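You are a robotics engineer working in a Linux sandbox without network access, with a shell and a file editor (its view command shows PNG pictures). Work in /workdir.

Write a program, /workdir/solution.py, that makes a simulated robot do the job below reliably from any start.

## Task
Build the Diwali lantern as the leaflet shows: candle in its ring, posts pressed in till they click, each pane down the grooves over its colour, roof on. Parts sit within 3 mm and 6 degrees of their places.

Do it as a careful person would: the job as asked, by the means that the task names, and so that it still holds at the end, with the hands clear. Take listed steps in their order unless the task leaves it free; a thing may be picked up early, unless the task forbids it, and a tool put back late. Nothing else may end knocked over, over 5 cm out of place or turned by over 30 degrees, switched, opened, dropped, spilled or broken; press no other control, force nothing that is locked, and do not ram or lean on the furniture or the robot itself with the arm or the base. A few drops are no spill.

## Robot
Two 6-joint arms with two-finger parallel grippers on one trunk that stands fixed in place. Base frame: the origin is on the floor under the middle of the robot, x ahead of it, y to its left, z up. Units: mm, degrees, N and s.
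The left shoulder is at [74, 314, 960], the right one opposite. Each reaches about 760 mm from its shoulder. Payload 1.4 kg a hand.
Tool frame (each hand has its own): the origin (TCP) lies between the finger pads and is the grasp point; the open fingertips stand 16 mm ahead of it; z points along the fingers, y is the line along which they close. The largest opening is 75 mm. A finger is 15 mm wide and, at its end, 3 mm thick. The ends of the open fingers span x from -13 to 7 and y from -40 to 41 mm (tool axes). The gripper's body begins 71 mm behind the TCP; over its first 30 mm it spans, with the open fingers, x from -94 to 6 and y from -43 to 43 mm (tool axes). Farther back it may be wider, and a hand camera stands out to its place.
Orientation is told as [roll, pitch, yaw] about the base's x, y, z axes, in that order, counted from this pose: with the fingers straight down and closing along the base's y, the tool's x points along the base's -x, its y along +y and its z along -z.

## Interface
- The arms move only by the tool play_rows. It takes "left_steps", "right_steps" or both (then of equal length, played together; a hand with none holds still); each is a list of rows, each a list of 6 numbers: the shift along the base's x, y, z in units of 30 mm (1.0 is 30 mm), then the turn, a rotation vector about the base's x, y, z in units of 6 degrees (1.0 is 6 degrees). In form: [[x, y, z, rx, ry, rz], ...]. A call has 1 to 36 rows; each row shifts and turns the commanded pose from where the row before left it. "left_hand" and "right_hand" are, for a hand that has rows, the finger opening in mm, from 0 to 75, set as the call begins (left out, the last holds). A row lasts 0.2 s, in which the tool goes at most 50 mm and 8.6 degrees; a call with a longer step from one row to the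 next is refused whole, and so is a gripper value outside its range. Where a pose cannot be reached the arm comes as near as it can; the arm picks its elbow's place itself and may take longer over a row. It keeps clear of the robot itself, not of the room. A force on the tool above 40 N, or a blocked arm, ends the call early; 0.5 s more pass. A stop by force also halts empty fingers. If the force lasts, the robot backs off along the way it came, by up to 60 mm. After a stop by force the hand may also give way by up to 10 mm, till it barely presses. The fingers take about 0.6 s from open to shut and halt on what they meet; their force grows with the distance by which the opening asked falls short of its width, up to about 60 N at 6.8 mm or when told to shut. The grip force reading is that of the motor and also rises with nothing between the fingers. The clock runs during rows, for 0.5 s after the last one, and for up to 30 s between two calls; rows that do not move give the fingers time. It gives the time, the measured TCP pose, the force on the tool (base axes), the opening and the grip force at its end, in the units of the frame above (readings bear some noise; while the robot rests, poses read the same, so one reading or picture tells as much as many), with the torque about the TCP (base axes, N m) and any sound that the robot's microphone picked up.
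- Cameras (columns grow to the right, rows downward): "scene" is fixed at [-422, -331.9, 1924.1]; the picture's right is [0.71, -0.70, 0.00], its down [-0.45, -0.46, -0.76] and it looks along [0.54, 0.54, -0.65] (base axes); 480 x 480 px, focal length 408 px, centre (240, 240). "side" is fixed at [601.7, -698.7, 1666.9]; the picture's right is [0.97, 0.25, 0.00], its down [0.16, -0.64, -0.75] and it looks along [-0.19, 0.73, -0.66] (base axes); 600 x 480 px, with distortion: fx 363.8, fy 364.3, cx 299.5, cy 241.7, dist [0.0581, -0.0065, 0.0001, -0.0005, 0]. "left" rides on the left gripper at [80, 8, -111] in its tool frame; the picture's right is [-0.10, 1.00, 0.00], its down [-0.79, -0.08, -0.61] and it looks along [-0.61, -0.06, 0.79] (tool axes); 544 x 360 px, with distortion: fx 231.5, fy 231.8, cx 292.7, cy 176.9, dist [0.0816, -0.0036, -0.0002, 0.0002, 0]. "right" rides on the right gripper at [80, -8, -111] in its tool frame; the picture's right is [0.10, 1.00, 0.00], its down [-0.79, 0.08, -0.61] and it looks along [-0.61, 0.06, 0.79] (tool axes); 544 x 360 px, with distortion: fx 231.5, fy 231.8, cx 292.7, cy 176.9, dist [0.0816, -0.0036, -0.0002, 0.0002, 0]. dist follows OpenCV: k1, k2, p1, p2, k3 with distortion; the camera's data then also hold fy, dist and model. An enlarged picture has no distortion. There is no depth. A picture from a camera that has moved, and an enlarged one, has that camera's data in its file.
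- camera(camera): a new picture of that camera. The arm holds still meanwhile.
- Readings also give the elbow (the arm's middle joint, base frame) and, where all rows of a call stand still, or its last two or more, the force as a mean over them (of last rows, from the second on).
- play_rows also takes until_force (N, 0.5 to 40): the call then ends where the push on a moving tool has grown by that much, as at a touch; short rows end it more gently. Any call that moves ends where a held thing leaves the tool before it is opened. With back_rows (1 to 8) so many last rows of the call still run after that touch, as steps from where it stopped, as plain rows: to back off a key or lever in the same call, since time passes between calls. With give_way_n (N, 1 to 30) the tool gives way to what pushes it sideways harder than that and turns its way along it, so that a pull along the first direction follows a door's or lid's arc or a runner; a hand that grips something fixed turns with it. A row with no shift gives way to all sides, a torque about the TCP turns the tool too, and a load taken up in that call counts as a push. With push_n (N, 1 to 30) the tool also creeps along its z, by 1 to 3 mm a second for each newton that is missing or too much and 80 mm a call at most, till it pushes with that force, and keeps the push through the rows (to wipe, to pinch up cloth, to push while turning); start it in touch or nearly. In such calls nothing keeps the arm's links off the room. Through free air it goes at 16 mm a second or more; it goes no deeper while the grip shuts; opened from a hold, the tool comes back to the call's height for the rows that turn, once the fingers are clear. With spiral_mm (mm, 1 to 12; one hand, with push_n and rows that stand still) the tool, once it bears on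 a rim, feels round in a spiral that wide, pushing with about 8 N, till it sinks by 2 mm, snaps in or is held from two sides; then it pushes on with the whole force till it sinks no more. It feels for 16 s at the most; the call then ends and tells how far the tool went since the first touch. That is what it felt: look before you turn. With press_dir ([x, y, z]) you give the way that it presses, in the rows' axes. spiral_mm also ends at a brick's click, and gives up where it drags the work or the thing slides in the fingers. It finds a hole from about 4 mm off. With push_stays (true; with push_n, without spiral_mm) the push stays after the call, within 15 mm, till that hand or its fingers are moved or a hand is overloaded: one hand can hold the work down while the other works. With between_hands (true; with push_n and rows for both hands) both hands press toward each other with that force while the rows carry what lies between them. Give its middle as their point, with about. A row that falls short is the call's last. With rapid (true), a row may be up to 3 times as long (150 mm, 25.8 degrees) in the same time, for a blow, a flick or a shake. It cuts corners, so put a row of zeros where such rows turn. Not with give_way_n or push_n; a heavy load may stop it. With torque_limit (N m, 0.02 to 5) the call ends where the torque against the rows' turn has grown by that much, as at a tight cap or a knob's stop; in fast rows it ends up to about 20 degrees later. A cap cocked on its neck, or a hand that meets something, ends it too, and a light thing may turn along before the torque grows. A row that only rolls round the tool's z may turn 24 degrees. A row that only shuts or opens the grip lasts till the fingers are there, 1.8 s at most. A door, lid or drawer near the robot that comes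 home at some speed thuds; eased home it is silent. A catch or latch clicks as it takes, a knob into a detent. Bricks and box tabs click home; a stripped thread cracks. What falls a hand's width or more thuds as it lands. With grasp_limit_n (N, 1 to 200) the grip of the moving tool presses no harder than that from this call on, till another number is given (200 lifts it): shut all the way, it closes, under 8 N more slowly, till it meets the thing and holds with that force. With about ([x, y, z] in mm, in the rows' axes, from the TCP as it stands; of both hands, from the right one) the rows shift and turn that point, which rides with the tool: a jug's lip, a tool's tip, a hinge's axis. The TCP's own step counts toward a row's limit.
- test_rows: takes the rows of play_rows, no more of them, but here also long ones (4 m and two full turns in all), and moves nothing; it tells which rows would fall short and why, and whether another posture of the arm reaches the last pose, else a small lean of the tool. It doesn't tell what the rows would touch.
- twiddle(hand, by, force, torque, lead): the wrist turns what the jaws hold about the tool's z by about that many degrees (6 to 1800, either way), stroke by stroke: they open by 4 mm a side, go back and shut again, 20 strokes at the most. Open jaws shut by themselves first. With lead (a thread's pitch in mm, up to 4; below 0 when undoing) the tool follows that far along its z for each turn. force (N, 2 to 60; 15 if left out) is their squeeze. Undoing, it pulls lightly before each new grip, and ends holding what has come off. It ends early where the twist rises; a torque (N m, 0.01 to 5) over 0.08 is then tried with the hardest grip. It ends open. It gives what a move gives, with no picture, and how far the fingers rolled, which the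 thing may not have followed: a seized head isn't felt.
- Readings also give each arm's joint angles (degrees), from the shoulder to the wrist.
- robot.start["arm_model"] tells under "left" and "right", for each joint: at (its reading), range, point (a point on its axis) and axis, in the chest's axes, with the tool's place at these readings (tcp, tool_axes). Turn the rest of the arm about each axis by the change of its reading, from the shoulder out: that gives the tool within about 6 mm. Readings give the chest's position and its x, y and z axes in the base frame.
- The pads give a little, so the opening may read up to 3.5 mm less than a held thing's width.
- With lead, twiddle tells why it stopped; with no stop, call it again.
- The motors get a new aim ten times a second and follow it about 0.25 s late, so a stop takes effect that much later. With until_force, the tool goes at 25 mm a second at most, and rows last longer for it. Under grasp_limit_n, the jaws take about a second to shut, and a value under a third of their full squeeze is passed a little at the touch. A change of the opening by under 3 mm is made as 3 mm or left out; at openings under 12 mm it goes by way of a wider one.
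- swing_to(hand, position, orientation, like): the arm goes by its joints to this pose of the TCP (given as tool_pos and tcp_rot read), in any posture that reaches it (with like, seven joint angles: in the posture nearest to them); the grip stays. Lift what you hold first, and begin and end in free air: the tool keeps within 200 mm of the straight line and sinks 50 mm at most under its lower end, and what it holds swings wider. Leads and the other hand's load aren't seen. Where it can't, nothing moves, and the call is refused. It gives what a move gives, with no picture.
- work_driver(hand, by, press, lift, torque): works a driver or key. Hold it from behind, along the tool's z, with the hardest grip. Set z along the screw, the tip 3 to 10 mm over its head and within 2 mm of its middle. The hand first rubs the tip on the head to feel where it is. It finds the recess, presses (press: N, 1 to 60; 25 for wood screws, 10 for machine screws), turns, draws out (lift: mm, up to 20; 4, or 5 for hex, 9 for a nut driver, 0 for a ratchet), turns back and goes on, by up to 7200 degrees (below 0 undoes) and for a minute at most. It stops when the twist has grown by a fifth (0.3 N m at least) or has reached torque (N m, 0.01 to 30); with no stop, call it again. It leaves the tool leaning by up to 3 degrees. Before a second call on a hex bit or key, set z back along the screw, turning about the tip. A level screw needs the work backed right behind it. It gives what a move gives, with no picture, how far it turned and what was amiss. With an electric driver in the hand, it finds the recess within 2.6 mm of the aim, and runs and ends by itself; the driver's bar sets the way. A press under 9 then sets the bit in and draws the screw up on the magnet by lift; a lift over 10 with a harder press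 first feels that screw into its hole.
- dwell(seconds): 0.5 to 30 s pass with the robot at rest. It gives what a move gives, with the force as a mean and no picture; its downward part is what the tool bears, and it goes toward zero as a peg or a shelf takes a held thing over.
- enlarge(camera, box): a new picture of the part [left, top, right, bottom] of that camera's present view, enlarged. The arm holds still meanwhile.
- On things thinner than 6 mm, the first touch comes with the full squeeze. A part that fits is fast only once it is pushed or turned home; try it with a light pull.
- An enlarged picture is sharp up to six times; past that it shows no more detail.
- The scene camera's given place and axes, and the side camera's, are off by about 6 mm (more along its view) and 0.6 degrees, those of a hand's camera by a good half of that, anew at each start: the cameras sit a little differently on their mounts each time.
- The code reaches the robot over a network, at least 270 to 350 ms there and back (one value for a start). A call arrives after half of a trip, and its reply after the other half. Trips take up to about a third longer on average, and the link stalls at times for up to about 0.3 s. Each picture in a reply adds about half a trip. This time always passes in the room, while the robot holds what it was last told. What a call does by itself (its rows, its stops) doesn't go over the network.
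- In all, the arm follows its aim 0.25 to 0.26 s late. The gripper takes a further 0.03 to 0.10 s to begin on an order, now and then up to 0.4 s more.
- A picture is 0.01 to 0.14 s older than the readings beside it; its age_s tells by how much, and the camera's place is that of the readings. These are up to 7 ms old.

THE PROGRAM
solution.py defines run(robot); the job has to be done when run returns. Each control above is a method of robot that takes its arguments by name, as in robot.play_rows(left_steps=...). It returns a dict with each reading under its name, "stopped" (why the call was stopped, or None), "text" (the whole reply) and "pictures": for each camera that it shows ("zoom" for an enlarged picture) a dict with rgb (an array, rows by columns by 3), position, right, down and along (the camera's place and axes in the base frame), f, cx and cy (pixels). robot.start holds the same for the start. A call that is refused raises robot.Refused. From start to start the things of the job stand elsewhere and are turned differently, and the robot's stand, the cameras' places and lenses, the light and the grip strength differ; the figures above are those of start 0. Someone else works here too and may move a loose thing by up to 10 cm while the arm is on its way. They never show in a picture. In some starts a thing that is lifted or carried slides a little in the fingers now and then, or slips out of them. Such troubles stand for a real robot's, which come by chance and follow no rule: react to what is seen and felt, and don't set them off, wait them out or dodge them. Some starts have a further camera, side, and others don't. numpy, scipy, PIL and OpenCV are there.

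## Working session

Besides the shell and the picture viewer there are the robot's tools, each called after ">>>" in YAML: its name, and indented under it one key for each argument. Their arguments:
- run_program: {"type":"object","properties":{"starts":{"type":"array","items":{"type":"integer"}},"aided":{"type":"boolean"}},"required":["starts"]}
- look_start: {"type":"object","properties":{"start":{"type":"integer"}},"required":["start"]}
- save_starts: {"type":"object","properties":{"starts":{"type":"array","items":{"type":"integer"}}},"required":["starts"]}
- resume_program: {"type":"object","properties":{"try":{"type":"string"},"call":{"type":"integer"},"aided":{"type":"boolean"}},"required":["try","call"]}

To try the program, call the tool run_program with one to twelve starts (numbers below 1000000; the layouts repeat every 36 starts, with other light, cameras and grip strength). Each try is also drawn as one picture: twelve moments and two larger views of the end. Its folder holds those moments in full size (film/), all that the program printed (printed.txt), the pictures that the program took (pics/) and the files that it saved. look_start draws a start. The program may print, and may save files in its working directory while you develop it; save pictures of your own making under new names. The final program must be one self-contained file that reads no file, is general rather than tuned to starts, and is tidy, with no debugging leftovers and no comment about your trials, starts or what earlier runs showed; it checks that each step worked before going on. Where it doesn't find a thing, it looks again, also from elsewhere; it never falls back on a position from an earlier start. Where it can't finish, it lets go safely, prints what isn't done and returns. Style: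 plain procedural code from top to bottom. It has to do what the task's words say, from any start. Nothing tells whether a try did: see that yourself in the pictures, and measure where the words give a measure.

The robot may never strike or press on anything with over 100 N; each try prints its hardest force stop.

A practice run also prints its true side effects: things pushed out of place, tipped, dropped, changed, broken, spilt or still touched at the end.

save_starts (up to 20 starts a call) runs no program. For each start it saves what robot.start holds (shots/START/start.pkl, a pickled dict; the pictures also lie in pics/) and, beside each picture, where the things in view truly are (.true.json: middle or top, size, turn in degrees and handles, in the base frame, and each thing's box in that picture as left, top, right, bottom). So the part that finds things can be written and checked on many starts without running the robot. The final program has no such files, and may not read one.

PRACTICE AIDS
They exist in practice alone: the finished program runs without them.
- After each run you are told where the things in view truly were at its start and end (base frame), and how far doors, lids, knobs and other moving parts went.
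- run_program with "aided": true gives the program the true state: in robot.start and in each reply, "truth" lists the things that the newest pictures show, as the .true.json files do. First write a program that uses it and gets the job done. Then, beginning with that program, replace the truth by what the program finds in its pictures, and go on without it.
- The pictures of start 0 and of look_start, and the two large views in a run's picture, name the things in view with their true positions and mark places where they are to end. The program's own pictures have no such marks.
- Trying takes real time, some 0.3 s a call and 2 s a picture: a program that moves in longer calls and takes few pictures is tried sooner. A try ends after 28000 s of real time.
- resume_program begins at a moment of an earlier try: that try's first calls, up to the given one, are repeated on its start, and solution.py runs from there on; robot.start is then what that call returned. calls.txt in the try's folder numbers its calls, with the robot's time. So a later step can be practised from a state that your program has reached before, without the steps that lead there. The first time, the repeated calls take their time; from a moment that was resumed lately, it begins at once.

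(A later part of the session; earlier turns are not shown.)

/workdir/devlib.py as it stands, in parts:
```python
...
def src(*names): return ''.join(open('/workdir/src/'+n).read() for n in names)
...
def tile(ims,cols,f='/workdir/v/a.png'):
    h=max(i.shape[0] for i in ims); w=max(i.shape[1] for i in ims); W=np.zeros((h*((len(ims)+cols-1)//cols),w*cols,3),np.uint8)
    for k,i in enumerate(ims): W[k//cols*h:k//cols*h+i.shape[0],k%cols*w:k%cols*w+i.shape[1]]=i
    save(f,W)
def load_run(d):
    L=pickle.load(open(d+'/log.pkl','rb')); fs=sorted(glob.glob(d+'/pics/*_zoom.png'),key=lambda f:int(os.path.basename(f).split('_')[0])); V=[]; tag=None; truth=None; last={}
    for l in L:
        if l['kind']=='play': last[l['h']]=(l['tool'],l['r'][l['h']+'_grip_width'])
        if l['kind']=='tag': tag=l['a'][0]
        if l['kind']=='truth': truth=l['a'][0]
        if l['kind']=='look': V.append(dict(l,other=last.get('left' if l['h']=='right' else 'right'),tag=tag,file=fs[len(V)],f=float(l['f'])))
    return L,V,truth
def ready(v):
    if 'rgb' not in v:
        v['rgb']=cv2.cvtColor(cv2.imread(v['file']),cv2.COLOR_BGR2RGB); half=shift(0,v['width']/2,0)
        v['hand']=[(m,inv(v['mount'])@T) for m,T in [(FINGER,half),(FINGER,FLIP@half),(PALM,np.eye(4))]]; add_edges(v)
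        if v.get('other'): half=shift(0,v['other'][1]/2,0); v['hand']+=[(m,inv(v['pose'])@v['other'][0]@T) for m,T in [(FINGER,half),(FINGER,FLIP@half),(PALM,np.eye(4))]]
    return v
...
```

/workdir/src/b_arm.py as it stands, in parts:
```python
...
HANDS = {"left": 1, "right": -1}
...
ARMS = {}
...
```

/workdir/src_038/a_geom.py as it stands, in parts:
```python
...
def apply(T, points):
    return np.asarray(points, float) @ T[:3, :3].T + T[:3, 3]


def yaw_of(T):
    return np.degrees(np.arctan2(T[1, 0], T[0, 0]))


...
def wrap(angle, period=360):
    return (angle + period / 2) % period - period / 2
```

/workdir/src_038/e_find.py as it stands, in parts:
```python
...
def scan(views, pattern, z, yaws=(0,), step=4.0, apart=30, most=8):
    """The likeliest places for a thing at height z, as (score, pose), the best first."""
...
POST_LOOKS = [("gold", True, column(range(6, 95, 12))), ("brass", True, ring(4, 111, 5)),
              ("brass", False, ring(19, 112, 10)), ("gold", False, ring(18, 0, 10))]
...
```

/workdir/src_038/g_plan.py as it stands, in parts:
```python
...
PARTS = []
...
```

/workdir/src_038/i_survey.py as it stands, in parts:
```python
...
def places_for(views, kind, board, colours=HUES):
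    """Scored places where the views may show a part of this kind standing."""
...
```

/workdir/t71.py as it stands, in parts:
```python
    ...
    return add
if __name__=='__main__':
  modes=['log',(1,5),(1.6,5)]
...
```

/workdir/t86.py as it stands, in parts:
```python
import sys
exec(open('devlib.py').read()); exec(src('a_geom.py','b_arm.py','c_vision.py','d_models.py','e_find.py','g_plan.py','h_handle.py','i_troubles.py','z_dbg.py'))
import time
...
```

```bash
cd /workdir; python show.py 039_start8 plan,retry,meet,locate,place,standing,frame,register | tail -60; cat t82.py
```

```text
524 register 165 0.13 17.44
526 register 166 0.15 10.44
529 register 167 0.20 22.10
532 register 168 0.13 12.06
534 register 169 0.20 11.27
536 register 170 0.16 7.76
537 place pane 0.98 P(572.1 -25.7 749.2 y107.6 l88.7)
537 place pane 0.60 P(561.1 -25.3 763.3 y-0.4 l76.4)
537 place pane 0.50 P(558.4 -4.9 771.1 y-52.4 l47.6)
537 place pane 0.35 P(490.0 -72.0 807.8 y90.0 l0.0)
537 place pane 0.34 P(494.0 12.0 807.8 y150.0 l0.0)
537 place pane 0.28 P(506.0 36.0 807.8 y30.0 l0.0)
539 locate pane 171 P(556.1 -78.0 751.8 y25.9 l88.1) P(556.7 -76.5 752.4 y-163.8 l90.4) [0.9]
539 plan fallen 21.73 right P(-9.0 0.0 5.6 y0.0 l60.0) 71.70 P(556.7 -76.5 752.4 y-163.8 l90.4)
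546 locate pane 172 P(556.7 -76.5 752.4 y-163.8 l90.4) P(554.5 -72.8 751.2 y-169.8 l90.1) [0.7]
548 meet [-4.5 -4.7  4.4 -2.1 -0.  -1.5]
552 locate pane 173 P(463.5 -114.7 945.1 y-158.5 l93.2) P(463.0 -113.8 948.0 y-139.9 l98.6) [0.2]
552 plan pass 79 28.23 P(386.6 -52.1 1065.6 y-11.6 l85.3) P(-6.2 0.0 87.4 y180.0 l145.0) P(-13.7 -0.0 8.4 y2.1 l61.0)
556 locate pane 174 P(363.3 -52.1 1040.4 y-14.6 l88.8) P(363.8 -46.7 1037.6 y-32.2 l95.5) [0.9]
558 meet [ 2.   0.5  0.4  0.1 -0.4  0.1]
564 locate pane 175 P(330.7 133.3 933.7 y-29.6 l10.1) P(330.3 132.9 934.2 y-30.1 l9.5) [0.8]
570 frame 177 P(435.8 4.1 767.8 y32.9 l0.0) P(437.6 8.7 767.3 y32.5 l0.1) 0.12
570 frame 178 P(435.8 4.1 767.8 y32.9 l0.0) P(444.2 1.9 759.9 y33.6 l0.5) 0.18
570 retry the base is not where it was
583 place base 0.13 P(320.0 -55.0 821.8 y50.0 l0.0)
583 place base 0.11 P(390.0 -75.0 821.8 y20.0 l0.0)
585 standing base 183 P(320.0 -55.0 767.8 y50.0 l0.0) P(316.1 -60.3 766.6 y55.6 l0.1) 0.04
587 standing base 184 P(390.0 -75.0 767.8 y20.0 l0.0) P(391.3 -61.8 768.4 y22.6 l0.1) 0.06
596 place base 0.14 P(325.0 -85.0 821.8 y10.0 l0.0)
596 place base 0.11 P(385.0 -75.0 821.8 y10.0 l0.0)
596 place base 0.11 P(715.0 -200.0 821.8 y30.0 l0.0)
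598 standing base 189 P(325.0 -85.0 767.8 y10.0 l0.0) P(315.9 -101.5 766.4 y8.0 l0.0) 0.06
600 standing base 190 P(385.0 -75.0 767.8 y10.0 l0.0) P(397.6 -87.5 768.5 y7.2 l0.2) 0.09
602 standing base 191 P(715.0 -200.0 767.8 y30.0 l0.0) P(713.8 -194.5 768.0 y26.0 l0.1) 0.12
613 place base 0.13 P(340.0 -105.0 821.8 y20.0 l0.0)
613 place base 0.13 P(715.0 620.0 821.8 y10.0 l0.0)
613 place base 0.11 P(405.0 -30.0 821.8 y0.0 l0.0)
615 standing base 197 P(340.0 -105.0 767.8 y20.0 l0.0) P(319.7 -106.6 765.4 y14.2 l0.3) 0.05
616 play right t1162 [318.9 -77.2 910.2] F [-1.7 -2.  -0.3] w 74.8 None ['right hand out of reach, approached as far as the arm can: row 4 (row 4: the arm would meet the other arm; short by 27.0 mm and 1.0 degrees)']
617 standing base 198 P(715.0 620.0 767.8 y10.0 l0.0) P(715.0 620.0 767.8 y10.0 l0.0) 0.00
618 play right t1163 [320.2 -76.3 912.1] F [-0.9 -0.8 -1. ] w 74.8 None ['right hand out of reach, approached as far as the arm can: row 1 (row 1: the arm would meet the other arm; short by 21.0 mm and 2.0 degrees)']
619 standing base 199 P(405.0 -30.0 767.8 y60.0 l0.0) P(407.7 -18.0 765.1 y62.5 l0.5) 0.35
620 play right t1165 [320.2 -76.2 912.1] F [-1.1 -1.4 -0.4] w 74.8 None ['right hand out of reach, approached as far as the arm can: row 1 (row 1: the arm would meet the other arm; short by 21.0 mm and 2.0 degrees)']
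622 play right t1167 [320.2 -76.1 912.1] F [-1.6 -1.7 -0.3] w 74.8 None ['right hand out of reach, approached as far as the arm can: row 1 (row 1: the arm would meet the other arm; short by 21.0 mm and 2.0 degrees)']
624 play right t1168 [320.3 -76.1 912.1] F [-1.  -0.9 -0.5] w 74.8 None ['right hand out of reach, approached as far as the arm can: row 1 (row 1: the arm would meet the other arm; short by 21.0 mm and 2.0 degrees)']
626 play right t1170 [320.3 -76.  912.1] F [-1.1 -1.1 -0.3] w 74.8 None ['right hand out of reach, approached as far as the arm can: row 1 (row 1: the arm would meet the other arm; short by 21.0 mm and 2.0 degrees)']
628 play right t1171 [319.9 -76.5 912.4] F [-2.  -0.8 -0.3] w 74.8 None ['right hand out of reach, approached as far as the arm can: row 1 (row 1: the arm would meet the other arm; short by 20.0 mm and 2.0 degrees)']
630 play right t1173 [319.9 -76.4 912.4] F [-1.  -1.3  0.1] w 74.8 None ['right hand out of reach, approached as far as the arm can: row 1 (row 1: the arm would meet the other arm; short by 21.0 mm and 2.0 degrees)']
632 play right t1174 [320.  -76.4 912.4] F [-1.7 -1.1 -0.9] w 74.8 None ['right hand out of reach, approached as far as the arm can: row 1 (row 1: the arm would meet the other arm; short by 21.0 mm and 2.0 degrees)']
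632 place base 0.20 P(320.0 -80.0 821.8 y10.0 l0.0)
632 place base 0.19 P(315.0 -20.0 821.8 y0.0 l0.0)
632 place base 0.18 P(345.0 35.0 821.8 y30.0 l0.0)
633 play right t1177 [320.  -76.3 912.5] F [-0.6 -1.3  0.1] w 74.8 None ['right hand out of reach, approached as far as the arm can: row 1 (row 1: the arm would meet the other arm; short by 21.0 mm and 2.0 degrees)']
634 standing base 206 P(320.0 -80.0 767.8 y10.0 l0.0) P(311.9 -79.2 767.1 y9.5 l0.1) 0.04
635 play right t1178 [320.1 -76.3 912.5] F [-1.4 -1.  -1.2] w 74.8 None ['right hand out of reach, approached as far as the arm can: row 1 (row 1: the arm would meet the other arm; short by 22.0 mm and 2.0 degrees)']
636 standing base 207 P(315.0 -20.0 767.8 y60.0 l0.0) P(298.5 -15.3 767.2 y63.7 l0.1) 0.05
637 play right t1180 [320.1 -76.2 912.6] F [-0.6 -1.6 -0.6] w 74.8 None ['right hand out of reach, approached as far as the arm can: row 1 (row 1: the arm would meet the other arm; short by 20.0 mm and 2.0 degrees)']
638 standing base 208 P(345.0 35.0 767.8 y30.0 l0.0) P(352.5 26.1 768.1 y26.1 l0.1) 0.07
639 play left t1182 [ 487.9  -19.8 1004.9] F [-5.4  3.5  0.1] w 55.9 None ['left hand out of reach, approached as far as the arm can: row 1 (row 1: the arm would meet the other arm; short by 8.0 mm and 0.0 degrees)']
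640 play left t1183 [ 487.8  -20.  1005.4] F [-2.8  2.4  0.6] w 55.9 None ['left hand out of reach, approached as far as the arm can: row 1 (row 1: the arm would meet the other arm; short by 24.0 mm and 4.0 degrees)']
import sys
exec(open('devlib.py').read())
exec(src('a_geom.py','b_arm.py','c_vision.py','d_models.py','e_find.py','g_plan.py','z_dbg.py'))
L,V,t=load_run(sys.argv[1])
ids=[int(x) for x in sys.argv[2:]]
ims=[]
for i in ids:
    im=cv2.cvtColor(cv2.imread(V[i]['file']),cv2.COLOR_BGR2RGB); cv2.putText(im,str(i),(5,20),0,.7,(255,255,0),2); ims.append(im)
tile(ims,3)
```

```bash
cd /workdir; for d in runs/0[2-3]*; do if [ -f $d/printed.txt ]; then grep -H "Trying again\|Stopped" $d/printed.txt | grep -v "let fall" | cut -c1-150; fi; done | awk -F: '{k=$1":"$3$4; c[k]++} END{for(k in c) print k, c[k]}' | sort | head -80; cat t77.py
```

```text
runs/023_start1/printed.txt: the base was not found. Not done all of the lantern. 1
runs/023_start2/printed.txt: the fingers missed the candle 1
runs/023_start2/printed.txt: the post is not where it was 1
runs/023_start2/printed.txt: the post was not found again. Not done post, post, post, post, pane, pane, pane, pane, pane, pane, roof. 1
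runs/026_start1/printed.txt: the pane would not go in 5
runs/026_start1/printed.txt: the pane would not go in. Not done pane, roof. 1
runs/026_start10/printed.txt: a move was cut short the hand met something 5
runs/026_start10/printed.txt: a move was cut short the hand met something. Not done 1
runs/026_start12/printed.txt: a move was cut short stopped in row 5 (left hand) 1
runs/026_start12/printed.txt: the post was not found again. Not done post, pane, pane, pane, pane, pane, pane, roof. 1
runs/026_start9/printed.txt: the roof is not where it was 1
runs/028_start24/printed.txt: a move was cut short stopped in row 4 (left hand) 1
runs/028_start24/printed.txt: the post was not found again. Not done post, post, post, post, pane, pane, pane, pane, pane, pane, roof. 1
runs/028_start28/printed.txt: a move was cut short stopped in row 5 (left hand) 1
runs/028_start28/printed.txt: the pane would not line up 1
runs/028_start30/printed.txt: the post would not go in 1
runs/031_start40/printed.txt: a move was cut short stopped in row 4 (right hand) 1
runs/031_start43/printed.txt: a move was cut short out of reach 1
runs/031_start43/printed.txt: a move was cut short the hand met something 4
runs/031_start43/printed.txt: the post is not seen in the fingers 1
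runs/031_start43/printed.txt: the roof is not where it was 1
runs/031_start44/printed.txt: a move was cut short the hand met something 2
runs/031_start44/printed.txt: the pane would not line up 1
runs/036_start3/printed.txt: a move was cut short stopped in row 19 (left hand) 1
runs/036_start3/printed.txt: a move was cut short the hand met something 1
runs/036_start3/printed.txt: the fingers missed the fallen pane 2
runs/036_start3/printed.txt: the pane is not where it was 6
runs/036_start8/printed.txt: the fingers missed the fallen pane 2
runs/036_start8/printed.txt: the pane is not where it was 1
runs/037_start13/printed.txt: the candle is not where it was 1
runs/037_start19/printed.txt: the pane could not be set upright 4
runs/037_start3/printed.txt: a move was cut short out of reach 4
runs/037_start8/printed.txt: a move was cut short out of reach 2
runs/037_start8/printed.txt: the fingers missed the fallen pane 1
runs/037_start8/printed.txt: the pane could not be set upright 3
runs/038_start19/printed.txt: a move was cut short stopped in row 4 (left hand) 1
runs/038_start8/printed.txt: a move was cut short stopped in row 4 (left hand) 1
runs/039_start11/printed.txt: a move was cut short stopped in row 14 (left hand) 1
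runs/039_start11/printed.txt: a move was cut short stopped in row 32 (right hand) 1
runs/039_start11/printed.txt: the fingers missed the fallen pane 2
runs/039_start19/printed.txt: the fingers missed the fallen pane 1
runs/039_start8/printed.txt: the base is not where it was 1
runs/039_start8/printed.txt: the fingers missed the fallen pane 2
import pickle,glob,numpy as np,sys
exec(open('/workdir/src/a_geom.py').read())
for d in sorted(sum([glob.glob('runs/%s*'%r) for r in sys.argv[1:]],[])):
    try: L=pickle.load(open(d+'/log.pkl','rb'))
    except Exception as e: print(d,'no log'); continue
    n=0; out=[]; best={}
    for l in L:
        n+= l['kind'] in ('play','look')
        if l['kind']=='held':
            k,i,P,T,s=l['a']
            if i not in best or s>best[i][4]: best[i]=(n,k,P,T,s)
        if l['kind']=='play' and l['r']['stopped'] and 'left the tool' in l['r']['stopped']: out.append((n,'OUT',l['h'],l['tool'][:3,3].round().tolist()))
    for i,(n,k,P,T,s) in best.items():
        x=difference(P,T)
        if abs(x[2])>5.5 or norm(x[3:])>6: out.append((n,k,'dz %.0f rot %.0f s %.2f'%(x[2],norm(x[3:]),s)))
    print(d,sorted(out,key=lambda o:o[0]))
```

```bash
cd /workdir; python t77.py 026 028 031 037 038 039 | cut -c1-400; python show.py 031_start43 retry,standing,place | grep -A6 "roof is not"; python show.py 026_start9 retry,standing,place | grep -B2 -A6 "roof is not"; python show.py 031_start44 retry,land | grep -B3 "retry"
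```

```text
runs/026_start1 []
runs/026_start10 []
runs/026_start12 [(237, 'OUT', 'left', [522.0, 222.0, 978.0])]
runs/026_start2 []
runs/026_start5 []
runs/026_start9 []
runs/028_start14 []
runs/028_start16 [(264, 'pane', 'dz -6 rot 1 s 0.87')]
runs/028_start17 [(332, 'pane', 'dz -7 rot 0 s 0.87')]
runs/028_start18 [(312, 'pane', 'dz -6 rot 1 s 0.86'), (343, 'pane', 'dz -8 rot 3 s 0.90'), (349, 'pane', 'dz -7 rot 1 s 0.90'), (389, 'pane', 'dz -8 rot 0 s 0.98')]
runs/028_start20 []
runs/028_start21 []
runs/028_start22 []
runs/028_start23 []
runs/028_start24 [(147, 'OUT', 'left', [427.0, 124.0, 1000.0])]
runs/028_start28 [(65, 'OUT', 'left', [416.0, 32.0, 825.0])]
runs/028_start30 []
runs/028_start32 [(207, 'post', 'dz -23 rot 0 s 0.75'), (313, 'pane', 'dz -7 rot 0 s 0.88')]
runs/031_start39 [(319, 'pane', 'dz -16 rot 1 s 0.94')]
runs/031_start40 [(65, 'OUT', 'right', [484.0, 16.0, 853.0])]
runs/031_start42 []
runs/031_start43 [(175, 'post', 'dz -18 rot 1 s 0.60')]
runs/031_start44 []
runs/031_start46 []
runs/031_start47 [(320, 'pane', 'dz -6 rot 0 s 0.82')]
runs/031_start49 []
runs/037_start13 []
runs/037_start19 []
runs/037_start3 []
runs/037_start8 [(171, 'post', 'dz -21 rot 1 s 0.71'), (306, 'pane', 'dz -22 rot 2 s 0.87'), (381, 'pane', 'dz -6 rot 2 s 0.97'), (483, 'pane', 'dz -27 rot 0 s 0.87')]
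runs/038_start19 [(357, 'OUT', 'left', [389.0, 97.0, 984.0])]
runs/038_start26 [(137, 'post', 'dz -24 rot 1 s 0.77')]
runs/038_start3 [(470, 'post', 'dz -12 rot 1 s 0.68')]
runs/038_start8 [(78, 'candle', 'dz -18 rot 1 s 0.69'), (182, 'OUT', 'left', [441.0, 190.0, 994.0])]
runs/039_start11 [(434, 'OUT', 'left', [393.0, -108.0, 793.0])]
runs/039_start19 [(405, 'pane', 'dz -23 rot 2 s 0.94')]
runs/039_start26 []
runs/039_start3 [(487, 'pane', 'dz -20 rot 4 s 0.92')]
runs/039_start8 []
464 retry the roof is not where it was
476 standing roof 166 P(500.0 -390.0 753.8 y20.0 l0.0) P(500.8 -395.0 749.9 y22.6 l0.4) 0.81
478 standing roof 167 P(500.8 -395.0 749.9 y22.6 l0.4) P(501.1 -394.3 750.8 y22.6 l0.7) 0.71
386 standing pane 141 P(589.7 -242.3 752.6 y-0.7 l0.0) P(590.7 -243.0 753.7 y-0.2 l0.3) 0.91
420 standing roof 155 P(405.0 -440.0 752.6 y40.0 l0.0) P(400.6 -444.9 752.1 y42.4 l1.1) 0.42
420 retry the roof is not where it was
432 standing roof 159 P(395.0 -445.0 754.1 y50.0 l0.0) P(400.7 -445.9 750.7 y50.7 l0.7) 0.88
434 standing roof 160 P(400.7 -445.9 750.7 y50.7 l0.7) P(401.2 -444.5 751.6 y50.6 l0.7) 0.89
291 land left 8 True [ 1.3 -2.3  2.2 -0.1  0.2  0.1] [-0.   0.6 -1.3  0.8 -0.1 -0.2] [-0.1  0.2 -0.8  0.1 -0.1 -0.1] [1 1 0 0 1 1] [-42.8   9.7   8.5  36.5   9.4 -11.3] [ 0.   0.   1.7 -1.8  0.   0. ]
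294 land left 8 True [-1.   0.5  2.2 -0.2 -0.1 -0.1] [-0.  -0.5  0.1  0.1 -0.1  0.1] [-0.1 -0.1 -0.2 -0.2 -0.   0.1] [1 1 0 0 1 1] [-42.1   9.4   9.1  35.7   9.  -11. ] [ 0.   0.   1.7 -1.8  0.   0. ]
306 land right 42 True [-1.9 10.9  4.   0.3 -1.2  1.4] [ 1.6 -0.7  0.4 -0.9 -0.3  0.1] [0. 0. 0. 0. 0. 0.] [1 0 0 0 1 1] [ 25.3  20.3  25.2  14.3 -12.7  20.7] [ 0.   4.4  4.8 -9.2  0.   0. ]
306 retry a move was cut short: the hand met something
314 land right 42 True [-2.4 11.   3.3  0.5 -1.   1.3] [ 1.6 -0.7  0.5 -0.9 -0.1  0.2] [0. 0. 0. 0. 0. 0.] [1 0 0 0 1 1] [ 25.2  20.3  25.3  14.3 -12.7  20.8] [ 0.   4.4  4.8 -9.2  0.   0. ]
314 retry a move was cut short: the hand met something
--
414 land right 8 True [ 1.3  1.5  0.9  0.2  0.1 -0. ] [-0.   0.5 -1.   0.4  0.2  0.1] [-0.7 -0.7  1.  -0.4 -1.   0.1] [1 1 0 0 1 1] [ 37.6  39.5 -35.3  58.2  32.4 -50.5] [ 0.   0.   2.6 -2.1  0.   0. ]
417 land right 8 True [ 0.5 -1.2 -5.5 -0.3  0.3 -0.1] [-0.1  0.1  1.  -0.7 -0.1 -0. ] [-0.7 -1.   1.5 -0.6 -1.1  0. ] [1 1 0 0 1 1] [ 37.8  39.6 -35.6  58.4  32.2 -50.4] [ 0.   0.   2.6 -2.1  0.   0. ]
420 land right 8 True [ 1.   0.3 -5.3 -0.1  0.1  0.1] [-0.   0.4  0.5 -0.6  0.  -0.2] [-0.6 -1.2  1.7 -0.8 -1.1  0. ] [1 1 0 0 1 1] [ 37.5  39.3 -35.   58.   32.4 -50.4] [ 0.   0.   2.6 -2.1  0.   0. ]
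422 retry the pane would not line up
```

```bash
cd /workdir; python show.py 031_start43 retry,land,plan,held,standing | grep -B7 "retry" | cut -c1-250; python show.py 031_start44 retry,land,plan,play,standing 298 325 | cut -c1-250
```

```text
124 play left t250 [459.8 -84.  839.7] F [-4.2  2.6 18. ] w 19.1 None ['heard: snap']
129 plan post 14.91 left 30 300
131 standing post 50 P(441.6 102.3 766.9 y32.5 l0.0) P(442.5 104.0 766.9 y30.4 l0.2) 0.74
132 land left 50 True [ 2.6 -0.3  0.2  0.  -0.8  0.1] [-0.  -0.   0.2 -1.   0.4  0.1] [-0.3 -0.8  1.4 -2.   0.  -0.2] [1 0 0 0 1 1] [-27.4  23.1  19.7  14.   -2.1   0.9] [  0.    4.5   6.1 -10.6   0.    0. ]
136 held post 51 P(442.2 103.7 907.8 y30.4 l0.5) P(439.7 104.0 909.0 y30.6 l1.1) 0.42
136 held post 51 P(442.2 103.7 907.8 y30.4 l0.5) P(440.1 103.5 901.0 y30.4 l0.8) 0.44
136 held post 51 P(442.2 103.7 907.8 y30.4 l0.5) P(439.5 103.9 902.6 y30.5 l1.0) 0.44
136 retry the post is not seen in the fingers
143 held post 52 P(502.8 -27.7 847.8 y32.7 l0.3) P(500.4 -27.7 846.3 y32.4 l1.1) 0.45
143 held post 52 P(502.8 -27.7 847.8 y32.7 l0.3) P(500.8 -27.8 847.5 y32.5 l1.5) 0.42
143 held post 52 P(502.8 -27.7 847.8 y32.7 l0.3) P(500.9 -27.9 842.4 y32.7 l1.2) 0.43
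144 land left 8 True [ 0.4 -7.6 16.8 -1.5 -0.7 -0.7] [-0.3 -0.8 -1.9  1.2 -0.8 -0.1] [-0.3 -0.9  1.3 -1.5 -0.2 -0.2] [1 1 0 0 1 1] [-38.   48.7 -28.1  36.3   5.7 -10.5] [ 0.   0.   1.3 -1.6  0.   0. ]
144 retry a move was cut short: the hand met something
151 held post 53 P(504.7 -29.3 850.2 y33.3 l0.5) P(504.9 -29.2 847.0 y33.8 l0.9) 0.46
151 held post 53 P(504.7 -29.3 850.2 y33.3 l0.5) P(504.1 -28.7 849.5 y33.7 l0.3) 0.47
151 held post 53 P(504.7 -29.3 850.2 y33.3 l0.5) P(504.4 -28.9 845.6 y33.8 l0.5) 0.51
152 land left 8 True [ 2.5 -7.4 12.7 -1.4 -0.9 -0.5] [-0.3 -0.3 -1.9  0.5 -0.6 -0.1] [-0.3 -0.9  1.3 -1.5 -0.2 -0.2] [1 1 0 0 1 1] [-37.9  49.  -29.8  37.9   5.3 -10.1] [ 0.   0.   1.4 -1.6  0.   0. ]
152 retry a move was cut short: the hand met something
159 held post 54 P(504.6 -26.6 845.6 y33.2 l0.3) P(500.9 -24.4 844.8 y33.7 l3.3) 0.53
159 held post 54 P(504.6 -26.6 845.6 y33.2 l0.3) P(499.9 -23.9 844.6 y33.5 l4.4) 0.54
159 held post 54 P(504.6 -26.6 845.6 y33.2 l0.3) P(499.7 -23.8 843.2 y33.6 l4.9) 0.53
160 land left 8 True [ 1.2 -6.9 11.3 -1.2 -0.7 -0.6] [-0.3 -0.4 -1.4  0.5 -0.6 -0.1] [-0.3 -0.9  1.3 -1.5 -0.2 -0.2] [1 1 0 0 1 1] [-38.1  44.5 -20.7  29.1   5.7  -9.8] [ 0.   0.   1.2 -1.6  0.   0. ]
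160 retry a move was cut short: the hand met something
167 held post 55 P(502.2 -24.6 833.2 y33.0 l1.5) P(499.1 -23.1 831.9 y33.6 l4.0) 0.53
167 held post 55 P(502.2 -24.6 833.2 y33.0 l1.5) P(499.0 -23.1 831.9 y33.6 l4.1) 0.54
167 held post 55 P(502.2 -24.6 833.2 y33.0 l1.5) P(499.2 -23.2 829.9 y33.4 l3.0) 0.51
168 land left 8 True [ 2.5 -5.7  9.9 -1.  -0.8 -0.5] [-0.2 -0.2 -1.4  0.4 -0.4  0.1] [-0.3 -0.9  1.3 -1.5 -0.2 -0.2] [1 1 0 0 1 1] [-38.2  42.  -15.6  23.9   5.9  -9.1] [ 0.   0.   1.1 -1.6  0.   0. ]
168 retry a move was cut short: the hand met something
--
230 held post 75 P(464.3 36.0 787.4 y33.0 l0.1) P(464.2 36.1 787.6 y32.8 l0.1) 0.72
231 land left 8 True [-0.8  0.4 -2.4 -0.   0.  -0. ] [-0.  -0.1  0.7 -0.6 -0.   0. ] [-0.3 -1.6  2.3 -2.  -0.1 -0.3] [1 1 0 0 1 1] [-34.4  40.6 -16.5  42.3   2.6  -7.6] [ 0.   0.   1.2 -1.6  0.   0. ]
233 held post 77 P(463.6 35.2 785.4 y32.8 l0.2) P(463.7 35.2 785.4 y32.8 l0.3) 0.75
236 play left t456 [461.1  35.8 846.1] F [-1.6 -0.3 13.7] w 19.1 None ['heard: snap']
241 plan post 8.43 left 20 300
243 standing post 80 P(578.8 168.4 766.9 y32.5 l0.0) P(590.3 163.2 769.7 y30.0 l0.6) 0.80
244 play left t469 [584.9 167.  915.4] F [-1.1  0.1 -0.3] w 46.0 None ["left hand out of reach, approached as far as the arm can: row 6 (row 6: the arm can't take that pose from this posture; short by 6.0 mm and 0.0 degrees)"]
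244 retry a move was cut short: out of reach
--
449 held pane 156 P(435.4 34.6 908.5 y92.6 l0.5) P(435.4 34.7 908.4 y92.3 l0.6) 0.92
450 land right 8 True [ 0.2 -0.8 -3.3 -0.6  0.2 -0.2] [ 0.   0.3 -0.   0.1 -0.4  0.1] [-0.1 -0.6  1.4 -1.2  0.  -0.2] [1 1 0 0 1 1] [ 35.1  38.8 -35.7  64.   29.8 -52.9] [ 0.   0.   2.7 -2.2  0.   0. ]
452 held pane 157 P(431.6 32.1 884.8 y92.7 l0.6) P(431.6 32.0 884.8 y92.9 l0.5) 0.91
453 land right 8 True [-0.4  0.2 -2.2 -0.1  0.1 -0. ] [ 0.1  0.   0.4 -0.3 -0.1  0.1] [-0.1 -0.9  1.9 -1.6  0.3 -0.2] [1 1 0 0 1 1] [ 35.4  37.9 -34.4  63.3  29.6 -52.4] [ 0.   0.   2.7 -2.2  0.   0. ]
455 held pane 159 P(428.1 34.2 886.5 y92.9 l0.1) P(428.1 34.3 886.5 y92.9 l0.2) 0.92
462 plan roof 14.91 right 20 300
464 standing roof 162 P(505.0 -390.0 752.9 y40.0 l0.0) P(499.9 -395.8 751.0 y38.0 l0.6) 0.37
464 retry the roof is not where it was
298 play left t539 [375.4  34.1 901.7] F [ 0.5 -0.8  1.8] w 56.3 None []
299 play left t540 [375.   33.7 901.8] F [-0.5 -0.5  0.6] w 56.3 None []
300 play left t542 [375.7  34.5 901.8] F [ 0.2  1.2 -0.1] w 75.1 None []
301 play left t544 [376.3  34.7 926.8] F [ 0.9 -0.7 -1.2] w 75.1 None []
302 play left t545 [377.6  34.9 931. ] F [-0.3 -0.5 -0.3] w 75.1 None []
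303 plan pane 14.39 right 30 0
304 play right t550 [ 430.6 -140.8  892.9] F [ 0.1 -0.3  1.5] w 75.1 None []
305 standing pane 115 P(438.3 -150.4 752.5 y-0.7 l0.0) P(436.4 -153.1 751.2 y-0.5 l0.5) 0.93
306 play right t554 [ 428.9 -141.4  843.1] F [-0.5 -0.5  0. ] w 75.1 None []
306 land right 42 True [-1.9 10.9  4.   0.3 -1.2  1.4] [ 1.6 -0.7  0.4 -0.9 -0.3  0.1] [0. 0. 0. 0. 0. 0.] [1 0 0 0 1 1] [ 25.3  20.3  25.2  14.3 -12.7  20.7] [ 0.   4.4  4.8 -9.2  0.   0. ]
306 retry a move was cut short: the hand met something
307 play left t555 [378.3  34.9 932.7] F [-0.1  0.  -1.2] w 75.1 None []
308 play left t557 [381.1  35.  935.3] F [-1.7  0.7  0.7] w 75.1 None []
309 play right t559 [ 426.2 -132.5  842.9] F [0.8 0.5 0.3] w 75.1 None []
310 play right t561 [ 423.4 -124.2  930.5] F [-0.3 -1.1 -1.7] w 75.1 None []
310 plan pane 14.39 right 30 0
311 play left t565 [ 291.  433. 1000.] F [-0.2 -0.4 -1.3] w 75.1 None []
312 play right t567 [ 429.5 -144.5  893.1] F [0.6 0.7 1.6] w 75.1 None []
313 standing pane 116 P(436.4 -153.1 751.2 y-0.5 l0.5) P(436.2 -153.5 750.9 y-0.7 l0.4) 0.93
314 play right t570 [ 428.4 -142.   842.1] F [0.5 0.6 0.8] w 75.1 None []
314 land right 42 True [-2.4 11.   3.3  0.5 -1.   1.3] [ 1.6 -0.7  0.5 -0.9 -0.1  0.2] [0. 0. 0. 0. 0. 0.] [1 0 0 0 1 1] [ 25.2  20.3  25.3  14.3 -12.7  20.8] [ 0.   4.4  4.8 -9.2  0.   0. ]
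314 retry a move was cut short: the hand met something
315 play left t572 [ 292.3  435.1 1002.5] F [ 0.5  0.4 -1.4] w 75.1 None []
316 play left t574 [ 295.4  437.5 1003.6] F [1.7 0.6 0.7] w 75.1 None []
317 play right t576 [ 425.6 -134.7  840.4] F [0.9 0.1 0.6] w 75.1 None []
318 play right t578 [ 423.6 -126.7  931.5] F [ 0.2 -1.1 -0.8] w 75.1 None []
318 plan pane 14.39 right 30 0
319 play right t580 [ 427.4 -144.9  892.7] F [0.3 0.4 1.1] w 75.1 None []
320 standing pane 117 P(436.2 -153.5 750.9 y-0.7 l0.4) P(435.9 -152.9 750.8 y-0.7 l0.4) 0.93
321 play right t584 [ 427.1 -143.   843.2] F [ 1.3 -0.2 -0.3] w 75.1 None []
321 land right 42 True [-3.4  9.3  4.5  0.1 -1.1  1.3] [ 1.6 -1.1  0.7 -0.7 -0.5  0.1] [0. 0. 0. 0. 0. 0.] [1 0 0 0 1 1] [ 25.3  20.3  25.3  14.3 -12.8  20.9] [ 0.   4.4  4.8 -9.2  0.   0. ]
322 play right t586 [ 426.9 -146.4  840.7] F [-0.3 -1.7  0.2] w 56.5 None []
323 play right t588 [ 423.7 -148.   876.7] F [ 1.8  0.5 -0.7] w 56.5 None []
324 play right t589 [ 424.1 -146.5  996. ] F [ 0.   0.  -2.2] w 56.5 None []
```

```bash
cd /workdir; cat devlib.py t89.py t85.py
```

```text
import sys,json,pickle,glob,os
def src(*names): return ''.join(open('/workdir/src/'+n).read() for n in names)
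def view_from(f):
    f=f.replace('.png',''); j=json.load(open(f+'.json')); rgb=cv2.cvtColor(cv2.imread(f+'.png'),cv2.COLOR_BGR2RGB)
    if 'dist' in j:
        K=np.array([[j['f'],0,j['cx']],[0,j['fy'],j['cy']],[0,0,1]]); K2=K.copy(); K2[1,1]=K[0,0]; rgb=cv2.undistort(rgb,K,np.array(j['dist']),None,K2)
    T=np.eye(4); u,_,v=np.linalg.svd(np.array([j['right'],j['down'],j['along']]).T); T[:3,:3]=u@v; T[:3,3]=j['position']
    V=dict(rgb=rgb,pose=T,f=j['f'],centre=np.array([j['cx'],j['cy']]),hand=[]); add_edges(V); return V
def draw(view,items,s=2,others=()):
    im=cv2.resize(view['rgb'],None,fx=s,fy=s,interpolation=cv2.INTER_CUBIC)
    for m,T,*col in items:
        p,d=visible(view,m,T,others)
        if not len(p): continue
        uv,n=outline(view,T,p,d); g,c=nearest_edges(view,uv,n,1.5)
        for q,nn,gg,cc in zip(uv,n,g,c):
            t=np.array([nn[1],-nn[0]])*1.5/s; a,b=[tuple((((q+k*t)+.5)*s*16-8).astype(int).tolist()) for k in(-1,1)]
            cv2.line(im,a,b,col[0] if col else ((0,255,255) if abs(gg)<1 and cc>.2 else (0,0,255)),1,cv2.LINE_AA,4)
    return im
def save(f,im): cv2.imwrite(f,cv2.cvtColor(np.clip(im,0,255).astype(np.uint8),cv2.COLOR_RGB2BGR))
def tile(ims,cols,f='/workdir/v/a.png'):
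    h=max(i.shape[0] for i in ims); w=max(i.shape[1] for i in ims); W=np.zeros((h*((len(ims)+cols-1)//cols),w*cols,3),np.uint8)
    for k,i in enumerate(ims): W[k//cols*h:k//cols*h+i.shape[0],k%cols*w:k%cols*w+i.shape[1]]=i
    save(f,W)
def load_run(d):
    L=pickle.load(open(d+'/log.pkl','rb')); fs=sorted(glob.glob(d+'/pics/*_zoom.png'),key=lambda f:int(os.path.basename(f).split('_')[0])); V=[]; tag=None; truth=None; last={}
    for l in L:
        if l['kind']=='play': last[l['h']]=(l['tool'],l['r'][l['h']+'_grip_width'])
        if l['kind']=='tag': tag=l['a'][0]
        if l['kind']=='truth': truth=l['a'][0]
        if l['kind']=='look': V.append(dict(l,other=last.get('left' if l['h']=='right' else 'right'),tag=tag,file=fs[len(V)],f=float(l['f'])))
    return L,V,truth
def ready(v):
    if 'rgb' not in v:
        v['rgb']=cv2.cvtColor(cv2.imread(v['file']),cv2.COLOR_BGR2RGB); half=shift(0,v['width']/2,0)
        v['hand']=[(m,inv(v['mount'])@T) for m,T in [(FINGER,half),(FINGER,FLIP@half),(PALM,np.eye(4))]]; add_edges(v)
        if v.get('other'): half=shift(0,v['other'][1]/2,0); v['hand']+=[(m,inv(v['pose'])@v['other'][0]@T) for m,T in [(FINGER,half),(FINGER,FLIP@half),(PALM,np.eye(4))]]
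    return v
def pairs(kind,runs,every=1):
    out=[]
    for r in runs:
      for d in sorted(glob.glob('runs/'+r+'*')):
        L,V,truth=load_run(d); M=[l['a'] for l in L if l['kind']=='measure']
        todo=[(a,b) for a,b in zip(M[::2],M[1::2]) if a[0]==kind and min(a[5],b[5])>.5 and b[4]>.4][::every]
        for a,b in todo:
            out.append(dict(run=d,ids=(a[1],b[1]),views=[dict(ready(dict(V[m[1]])),pose=inv(m[3])@V[m[1]]['pose']) for m in (a,b)],T=inv(a[3])@a[2],T0=inv(a[3])@a[2]))
            for v in out[-1]['views']: del v['field']
    return out
def things(t,n): return sorted([x for x in t if n in x['name']],key=lambda t:t['centre'])
def paramfit(fn,p,items,rounds=4,prior=2.0,trust=(15,15,15,4,4,4),radius=0.7):
    """items: dicts with views (list), T"""
    from scipy.spatial import cKDTree
    p=dict(p); names=list(p)
    for r in range(rounds):
        M=fn(**p); D=[]
        for n in names:
            S=fn(**dict(p,**{n:p[n]+1e-3}))['samples']; key=lambda s:np.c_[s[:,:3],abs(s[:,3:6])]
            dd,i=cKDTree(key(S)).query(key(M['samples'])); D.append(np.where(dd[:,None]<.06,(S[i,:3]-M['samples'][:,:3])/1e-3,0))
        tree=cKDTree(M['samples'][:,:6]); H=np.eye(len(names))/prior**2; g=np.zeros(len(names)); sh=[]
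        for it in items:
            tr=np.array(it.get('trust',trust),float)
            it['T'],s,_=fit(it['views'],M,it['T'],tr,others=it.get('others',())); T=it['T']; sh.append(s); it['share']=s; A=0;b=0
            for v in it['views']:
                pts,dirs=visible(v,M,T,it.get('others',()))
                if len(pts)<5: continue
                idx=tree.query(np.c_[pts,dirs])[1]; uv,n=outline(v,T,pts,dirs); px=v['f']/norm(apply(T,pts.mean(0))-v['pose'][:3,3])
                gap,c=nearest_edges(v,uv,n,max(radius*px,1.5)); sc=max(.5*radius*px,.6); w=.25*c/(1+(gap/sc)**2)**2/sc**2
                J=[((project(v,apply(T@N,pts))-uv)*n).sum(1)/.01 for N in pose_of(.01*np.eye(6))]+[((project(v,apply(T,pts+.01*d[idx]))-uv)*n).sum(1)/.01 for d in D]
                J=np.array(J).T; A=A+J.T@(J*w[:,None]); b=b+J.T@(w*gap)
            if np.ndim(A)==0: continue
            K=A[6:,:6]@inv(A[:6,:6]+np.diag(1/tr**2)); H+=A[6:,6:]-K@A[:6,6:]; g+=b[6:]-K@b[:6]
        dx=np.linalg.solve(H,g)*1.3
        for n,d in zip(names,dx): p[n]+=d
        print(' '.join('%s=%.2f'%(n,p[n]) for n in names),'share %.2f'%np.mean(sh))
    print('sd',np.sqrt(np.diag(inv(H))).round(2)); return p
# offline smoke test of the search + planning on logged states
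exec(open('t86.py').read().split('ims=[]')[0]); exec(src('i_survey.py','j_job.py'))
for h,s in HANDS.items(): ARMS[h]=dict(offset=np.zeros(6),load=None,width=75)
for d in ('runs/036_start3','runs/036_start8'):
    V,E=episodes(d)
    for e in E:
        parts,part,_=e[0]; PARTS[:]=parts
        ids=e[0][2]+(e[2][2][::2] if len(e)>2 else []); vs=[without_known(dict(ready(V[i]),pose=pose,white=w),part) for i,pose,w in ids]
        t0=time.time(); P=fallen_places(vs,'pane',parts[0]['pose'][2,3]-14); R=likeliest(P,part); part['pose']=R[0]; t1=time.time()
        try: hand,grip,op=plan_lift(part); a=LOG[-1]['a']; print('%.2f'%max(p[0] for p in P),len(R),apply(R[0],(0,0,54)),hand,'merit %.1f room %.1f'%a[1:3],op,grip[:3,3],grip[:3,2]*100,(R[0]@grip)[:3,2]*100,'%.1f %.1f s'%(t1-t0,time.time()-t1))
        except Trouble as t: print(t)
import sys
exec(open('devlib.py').read()); exec(src('a_geom.py','b_arm.py','c_vision.py','d_models.py','e_find.py','g_plan.py','z_dbg.py'))
# first wide views of each search
ims=[]
for d in sys.argv[1:]:
    L,V,_=load_run(d); new=False;n=0
    for l in L:
        n+= l['kind'] in ('play','look')
        if l['kind']=='retry': new=l['a'][0]
        if l['kind']=='state' and new:
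            parts,part,vs=l['a']; print(d,n,new[:40],part['kind'],part['colour'],[v[0] for v in vs])
            if new=='let fall':
                for i,_,_ in (vs[0],vs[2]):
                    im=cv2.cvtColor(cv2.imread(V[i]['file']),cv2.COLOR_BGR2RGB)[:200,60:490]; im=np.ascontiguousarray(im); cv2.putText(im,'%s %d %s'%(d[-2:],i,part['colour']),(5,15),0,.5,(255,255,255),1); ims.append(im)
            new=False
tile(ims,4)
```

```bash
cd /workdir; cat > t90.py <<'E'
import sys,time
exec(open('devlib.py').read()); exec(src('a_geom.py','b_arm.py','c_vision.py','d_models.py','e_find.py','g_plan.py','h_handle.py','i_survey.py','i_troubles.py','j_job.py','z_dbg.py'))
np.set_printoptions(precision=1,suppress=True,linewidth=200)
def states(d):
    L,V,_=load_run(d); n=0; out=[]
    for l in L:
        n+= l['kind'] in ('play','look')
        if l['kind']=='state': out.append((n,)+l['a'])
    return V,out
if __name__=='__main__':
  ims=[]
  for d,sel in (('runs/039_start8',(-4,)),('runs/039_start19',(-4,)),('runs/039_start3',(-4,))):
    V,S=states(d)
    for n,parts,part,vs in S: print(d,n,part['kind'],part['colour'],[v[0] for v in vs])
    for k in sel:
        for i,_,_ in S[k][3][:4]:
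            im=cv2.cvtColor(cv2.imread(V[i]['file']),cv2.COLOR_BGR2RGB)[:220,50:500]; im=np.ascontiguousarray(im); cv2.putText(im,'%s %d'%(d[-2:],i),(5,15),0,.5,(255,255,255),1); ims.append(im)
  tile(ims,4)
E
python t90.py
```

```text
runs/039_start8 281 pane pink [88, 89, 90, 91, 92, 93, 94]
runs/039_start8 398 pane green [124, 125, 126, 127, 128, 129, 130]
runs/039_start8 473 pane pink [146, 147, 148, 149, 150, 151, 152]
runs/039_start8 502 pane pink [155, 156, 157, 158, 159, 160, 161]
runs/039_start8 537 pane pink [164, 165, 166, 167, 168, 169, 170]
runs/039_start8 583 base None [179, 180, 181, 182]
runs/039_start8 596 base None [185, 186, 187, 188]
runs/039_start8 613 base None [192, 193, 194, 195, 196]
runs/039_start8 632 base None [200, 201, 202, 203, 204, 205]
runs/039_start19 298 pane pink [102, 103, 104, 105, 106, 107, 108]
runs/039_start19 360 pane green [122, 123, 124, 125, 126, 127, 128]
runs/039_start19 456 pane green [152, 153, 154, 155, 156, 157, 158]
runs/039_start19 486 pane green [161, 162, 163, 164, 165, 166, 167]
runs/039_start19 560 pane pink [183, 184, 185, 186, 187, 188, 189]
runs/039_start19 598 pane pink [199, 200, 201, 202, 203, 204, 205]
runs/039_start19 625 pane pink [209, 210, 211, 212, 213, 214, 215, 216, 217]
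runs/039_start19 656 pane pink [221, 222, 223, 224, 225, 226, 227, 228, 229, 230, 231]
runs/039_start3 298 pane pink [102, 103, 104, 105, 106, 107, 108]
runs/039_start3 359 pane green [119, 120, 121, 122, 123, 124, 125]
runs/039_start3 462 pane yellow [153, 154, 155, 156, 157, 158, 159]
runs/039_start3 536 pane green [175, 176, 177, 178, 179, 180, 181]
runs/039_start3 612 pane pink [199, 200, 201, 202, 203, 204, 205]
runs/039_start3 689 pane yellow [223, 224, 225, 226, 227, 228, 229]
runs/039_start3 723 pane yellow [239, 240, 241, 242, 243, 244, 245]
runs/039_start3 762 pane yellow [255, 256, 257, 258, 259, 260, 261, 262, 263]
runs/039_start3 809 pane yellow [273, 274, 275, 276, 277, 278, 279, 280, 281, 282, 283]
```

View /workdir/v/a.png

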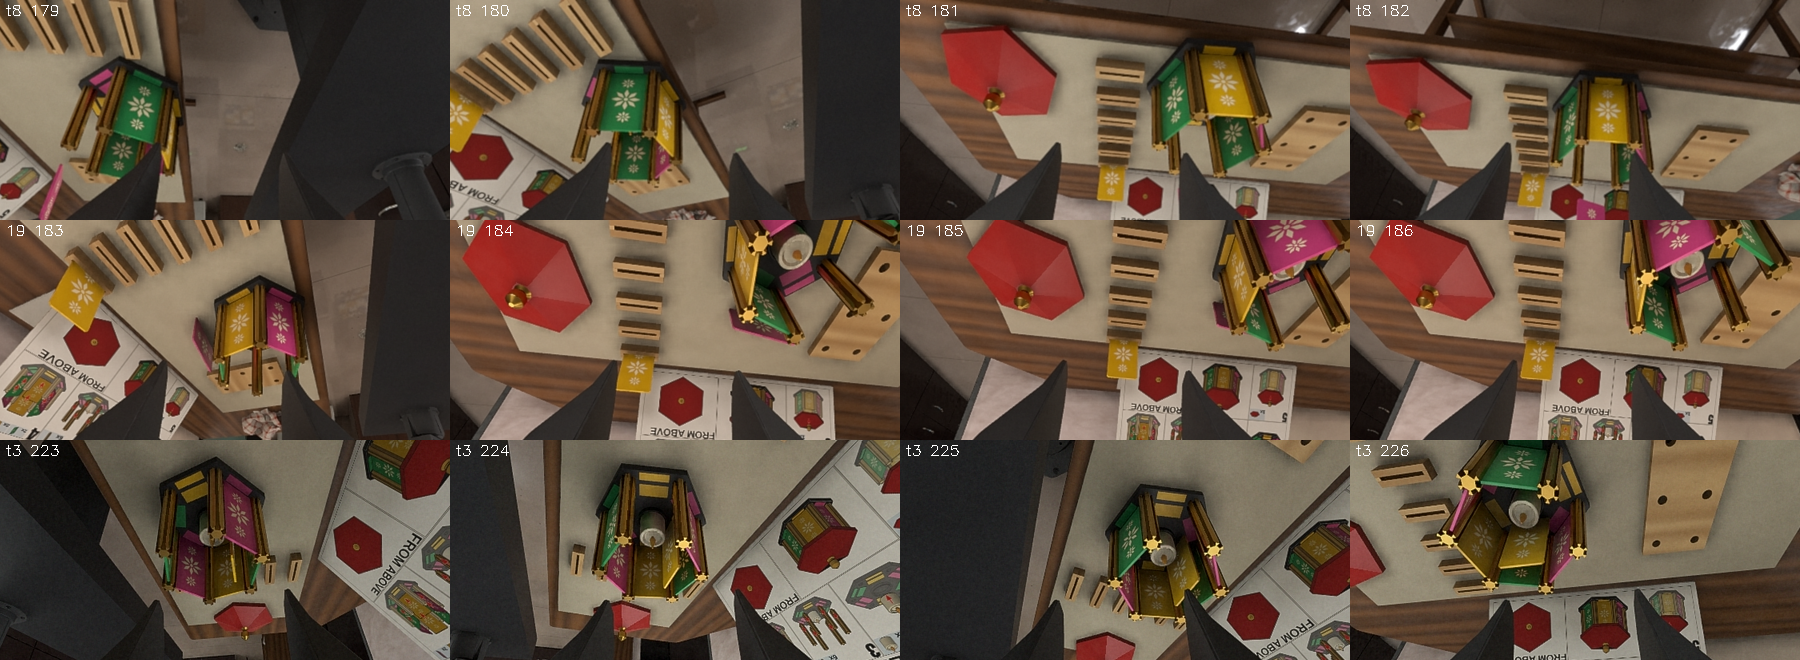

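```bash
cd /workdir; cat > t91.py <<'E'
exec(open('t90.py').read().split("if __name__")[0])
for h,s in HANDS.items(): ARMS[h]=dict(offset=np.zeros(6),load=None,width=75)
def P(T): return None if T is None else '(%.0f %.0f y%.0f)'%(T[0,3],T[1,3],wrap(yaw_of(T),60))
for d,ks in (('runs/039_start8',(0,1,5,6,7)),('runs/039_start19',(0,2,4)),('runs/039_start3',(0,2,4,5)),('runs/038_start3',(0,1,2,3,4,5)),('runs/038_start26',(0,1,2))):
    V,S=states(d)
    for k in ks:
        n,parts,part,vs=S[k]; PARTS[:]=parts
        views=[dict(ready(V[i]),pose=pose,white=w) for i,pose,w in vs[:4]]
        B=parts[0]['pose']; board=753
        posts=[p['seat'] for p in parts if p['kind']=='post' and p['seat'] is not None]
        t0=time.time()
        a=places_for(views,'base',board)[:2]
        out=''
        if posts:
            pat=[(c,w,np.vstack([apply(T,pts) for T in posts])) for c,w,pts in POST_LOOKS[:3]]
            b=scan(views,pat,board+14,range(0,360,10) if len(posts)<6 else range(0,60,10),5.0,40,3)
            out=['%.2f'%s+P(T) for s,T in b]
        print(d,k,len(posts),sum(p['kind']=='pane' and p['seat'] is not None for p in parts),P(B),['%.2f'%s+P(T) for s,T in a],out,'%.0fs'%(time.time()-t0))
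E
python t91.py
```

```text
runs/039_start8 0 6 0 (434 3 y-27) ['0.34(435 0 y-30)', '0.17(425 -100 y-10)'] ['0.35(430 -5 y-30)', '0.14(435 -120 y-30)', '0.12(460 55 y-30)'] 2s
runs/039_start8 1 6 3 (433 5 y-27) ['0.14(355 -20 y-30)', '0.12(510 -20 y-30)'] ['0.29(425 -5 y-30)', '0.13(385 25 y-20)', '0.12(400 -75 y-20)'] 2s
runs/039_start8 5 6 4 None ['0.13(325 -75 y10)', '0.11(385 -65 y20)'] ['0.43(405 -25 y0)', '0.13(460 10 y0)', '0.12(385 10 y-30)'] 2s
runs/039_start8 6 6 4 None ['0.14(330 -85 y10)', '0.11(390 -80 y20)'] ['0.46(405 -25 y0)', '0.10(395 -70 y-20)', '0.10(345 -65 y0)'] 2s
runs/039_start8 7 6 4 None ['0.14(340 -105 y20)', '0.12(715 620 y10)'] ['0.30(400 -35 y0)', '0.13(400 -85 y-10)', '0.10(385 10 y-30)'] 2s
runs/039_start19 0 6 0 (352 -4 y-19) ['0.33(345 -15 y-20)', '0.13(350 -75 y-30)'] ['0.42(340 -25 y-20)', '0.21(330 -65 y-20)', '0.21(360 10 y-20)'] 2s
runs/039_start19 2 6 3 (348 -1 y-19) ['0.13(255 0 y-30)', '0.11(305 -45 y-20)'] ['0.42(345 -10 y-20)', '0.13(415 5 y-20)', '0.12(440 70 y-20)'] 2s
runs/039_start19 4 6 4 (353 -4 y-20) ['0.12(280 -10 y20)', '0.11(270 -85 y0)'] ['0.44(345 -15 y-20)', '0.20(310 -75 y-30)', '0.16(310 -35 y20)'] 2s
runs/039_start3 0 6 0 (341 69 y-12) ['0.22(335 60 y-10)', '0.14(295 -40 y-30)'] ['0.40(335 55 y-10)', '0.16(315 5 y-20)', '0.14(285 100 y-10)'] 2s
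runs/039_start3 2 6 2 (340 69 y-12) ['0.33(340 65 y-10)', '0.15(280 75 y-10)'] ['0.34(335 60 y-10)', '0.12(325 0 y-10)', '0.11(400 85 y-10)'] 2s
runs/039_start3 4 6 4 (341 68 y-12) ['0.24(340 65 y-10)', '0.18(280 75 y-10)'] ['0.37(340 65 y-10)', '0.11(270 -35 y0)', '0.11(395 85 y0)'] 2s
runs/039_start3 5 6 5 (340 70 y-12) ['0.23(340 65 y-10)', '0.14(265 130 y-10)'] ['0.35(340 70 y-10)', '0.15(305 50 y10)', '0.13(305 90 y20)'] 2s
runs/038_start3 0 0 0 (338 67 y-12) ['0.71(340 65 y-10)', '0.17(320 125 y-10)']  1s
runs/038_start3 1 1 0 (339 68 y-12) ['0.56(340 65 y-10)', '0.15(320 125 y-10)'] ['0.82(425 325 y-20)', '0.82(355 245 y0)', '0.82(350 380 y0)'] 2s
runs/038_start3 2 2 0 (339 69 y-12) ['0.65(340 70 y-10)', '0.17(340 -50 y-30)'] ['0.68(395 320 y30)', '0.67(395 195 y-30)', '0.62(455 40 y-20)'] 3s
runs/038_start3 3 3 0 (337 66 y-12) ['0.57(340 65 y-10)', '0.15(280 75 y-10)'] ['0.61(335 65 y-10)', '0.44(370 -50 y-20)', '0.41(450 30 y-20)'] 5s
runs/038_start3 4 4 0 (339 67 y-12) ['0.57(340 65 y-10)', '0.20(315 120 y0)'] ['0.55(340 65 y-10)', '0.30(455 40 y-10)', '0.28(380 -50 y-10)'] 5s
runs/038_start3 5 5 0 (338 66 y-12) ['0.40(340 65 y-10)', '0.14(315 120 y0)'] ['0.41(335 70 y-10)', '0.21(400 -40 y10)', '0.16(360 -45 y-20)'] 8s
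runs/038_start26 0 0 0 (395 -5 y-23) ['0.52(395 -5 y-20)', '0.16(340 20 y-20)']  1s
runs/038_start26 1 3 0 (395 -5 y-23) ['0.54(395 -5 y-20)', '0.17(340 20 y-20)'] ['0.32(395 5 y30)', '0.26(480 150 y20)', '0.25(505 85 y20)'] 4s
runs/038_start26 2 5 0 (396 -5 y-23) ['0.37(395 -5 y-30)', '0.13(390 55 y-20)'] ['0.20(390 20 y-20)', '0.18(495 -45 y-30)', '0.16(485 80 y-20)'] 5s
```

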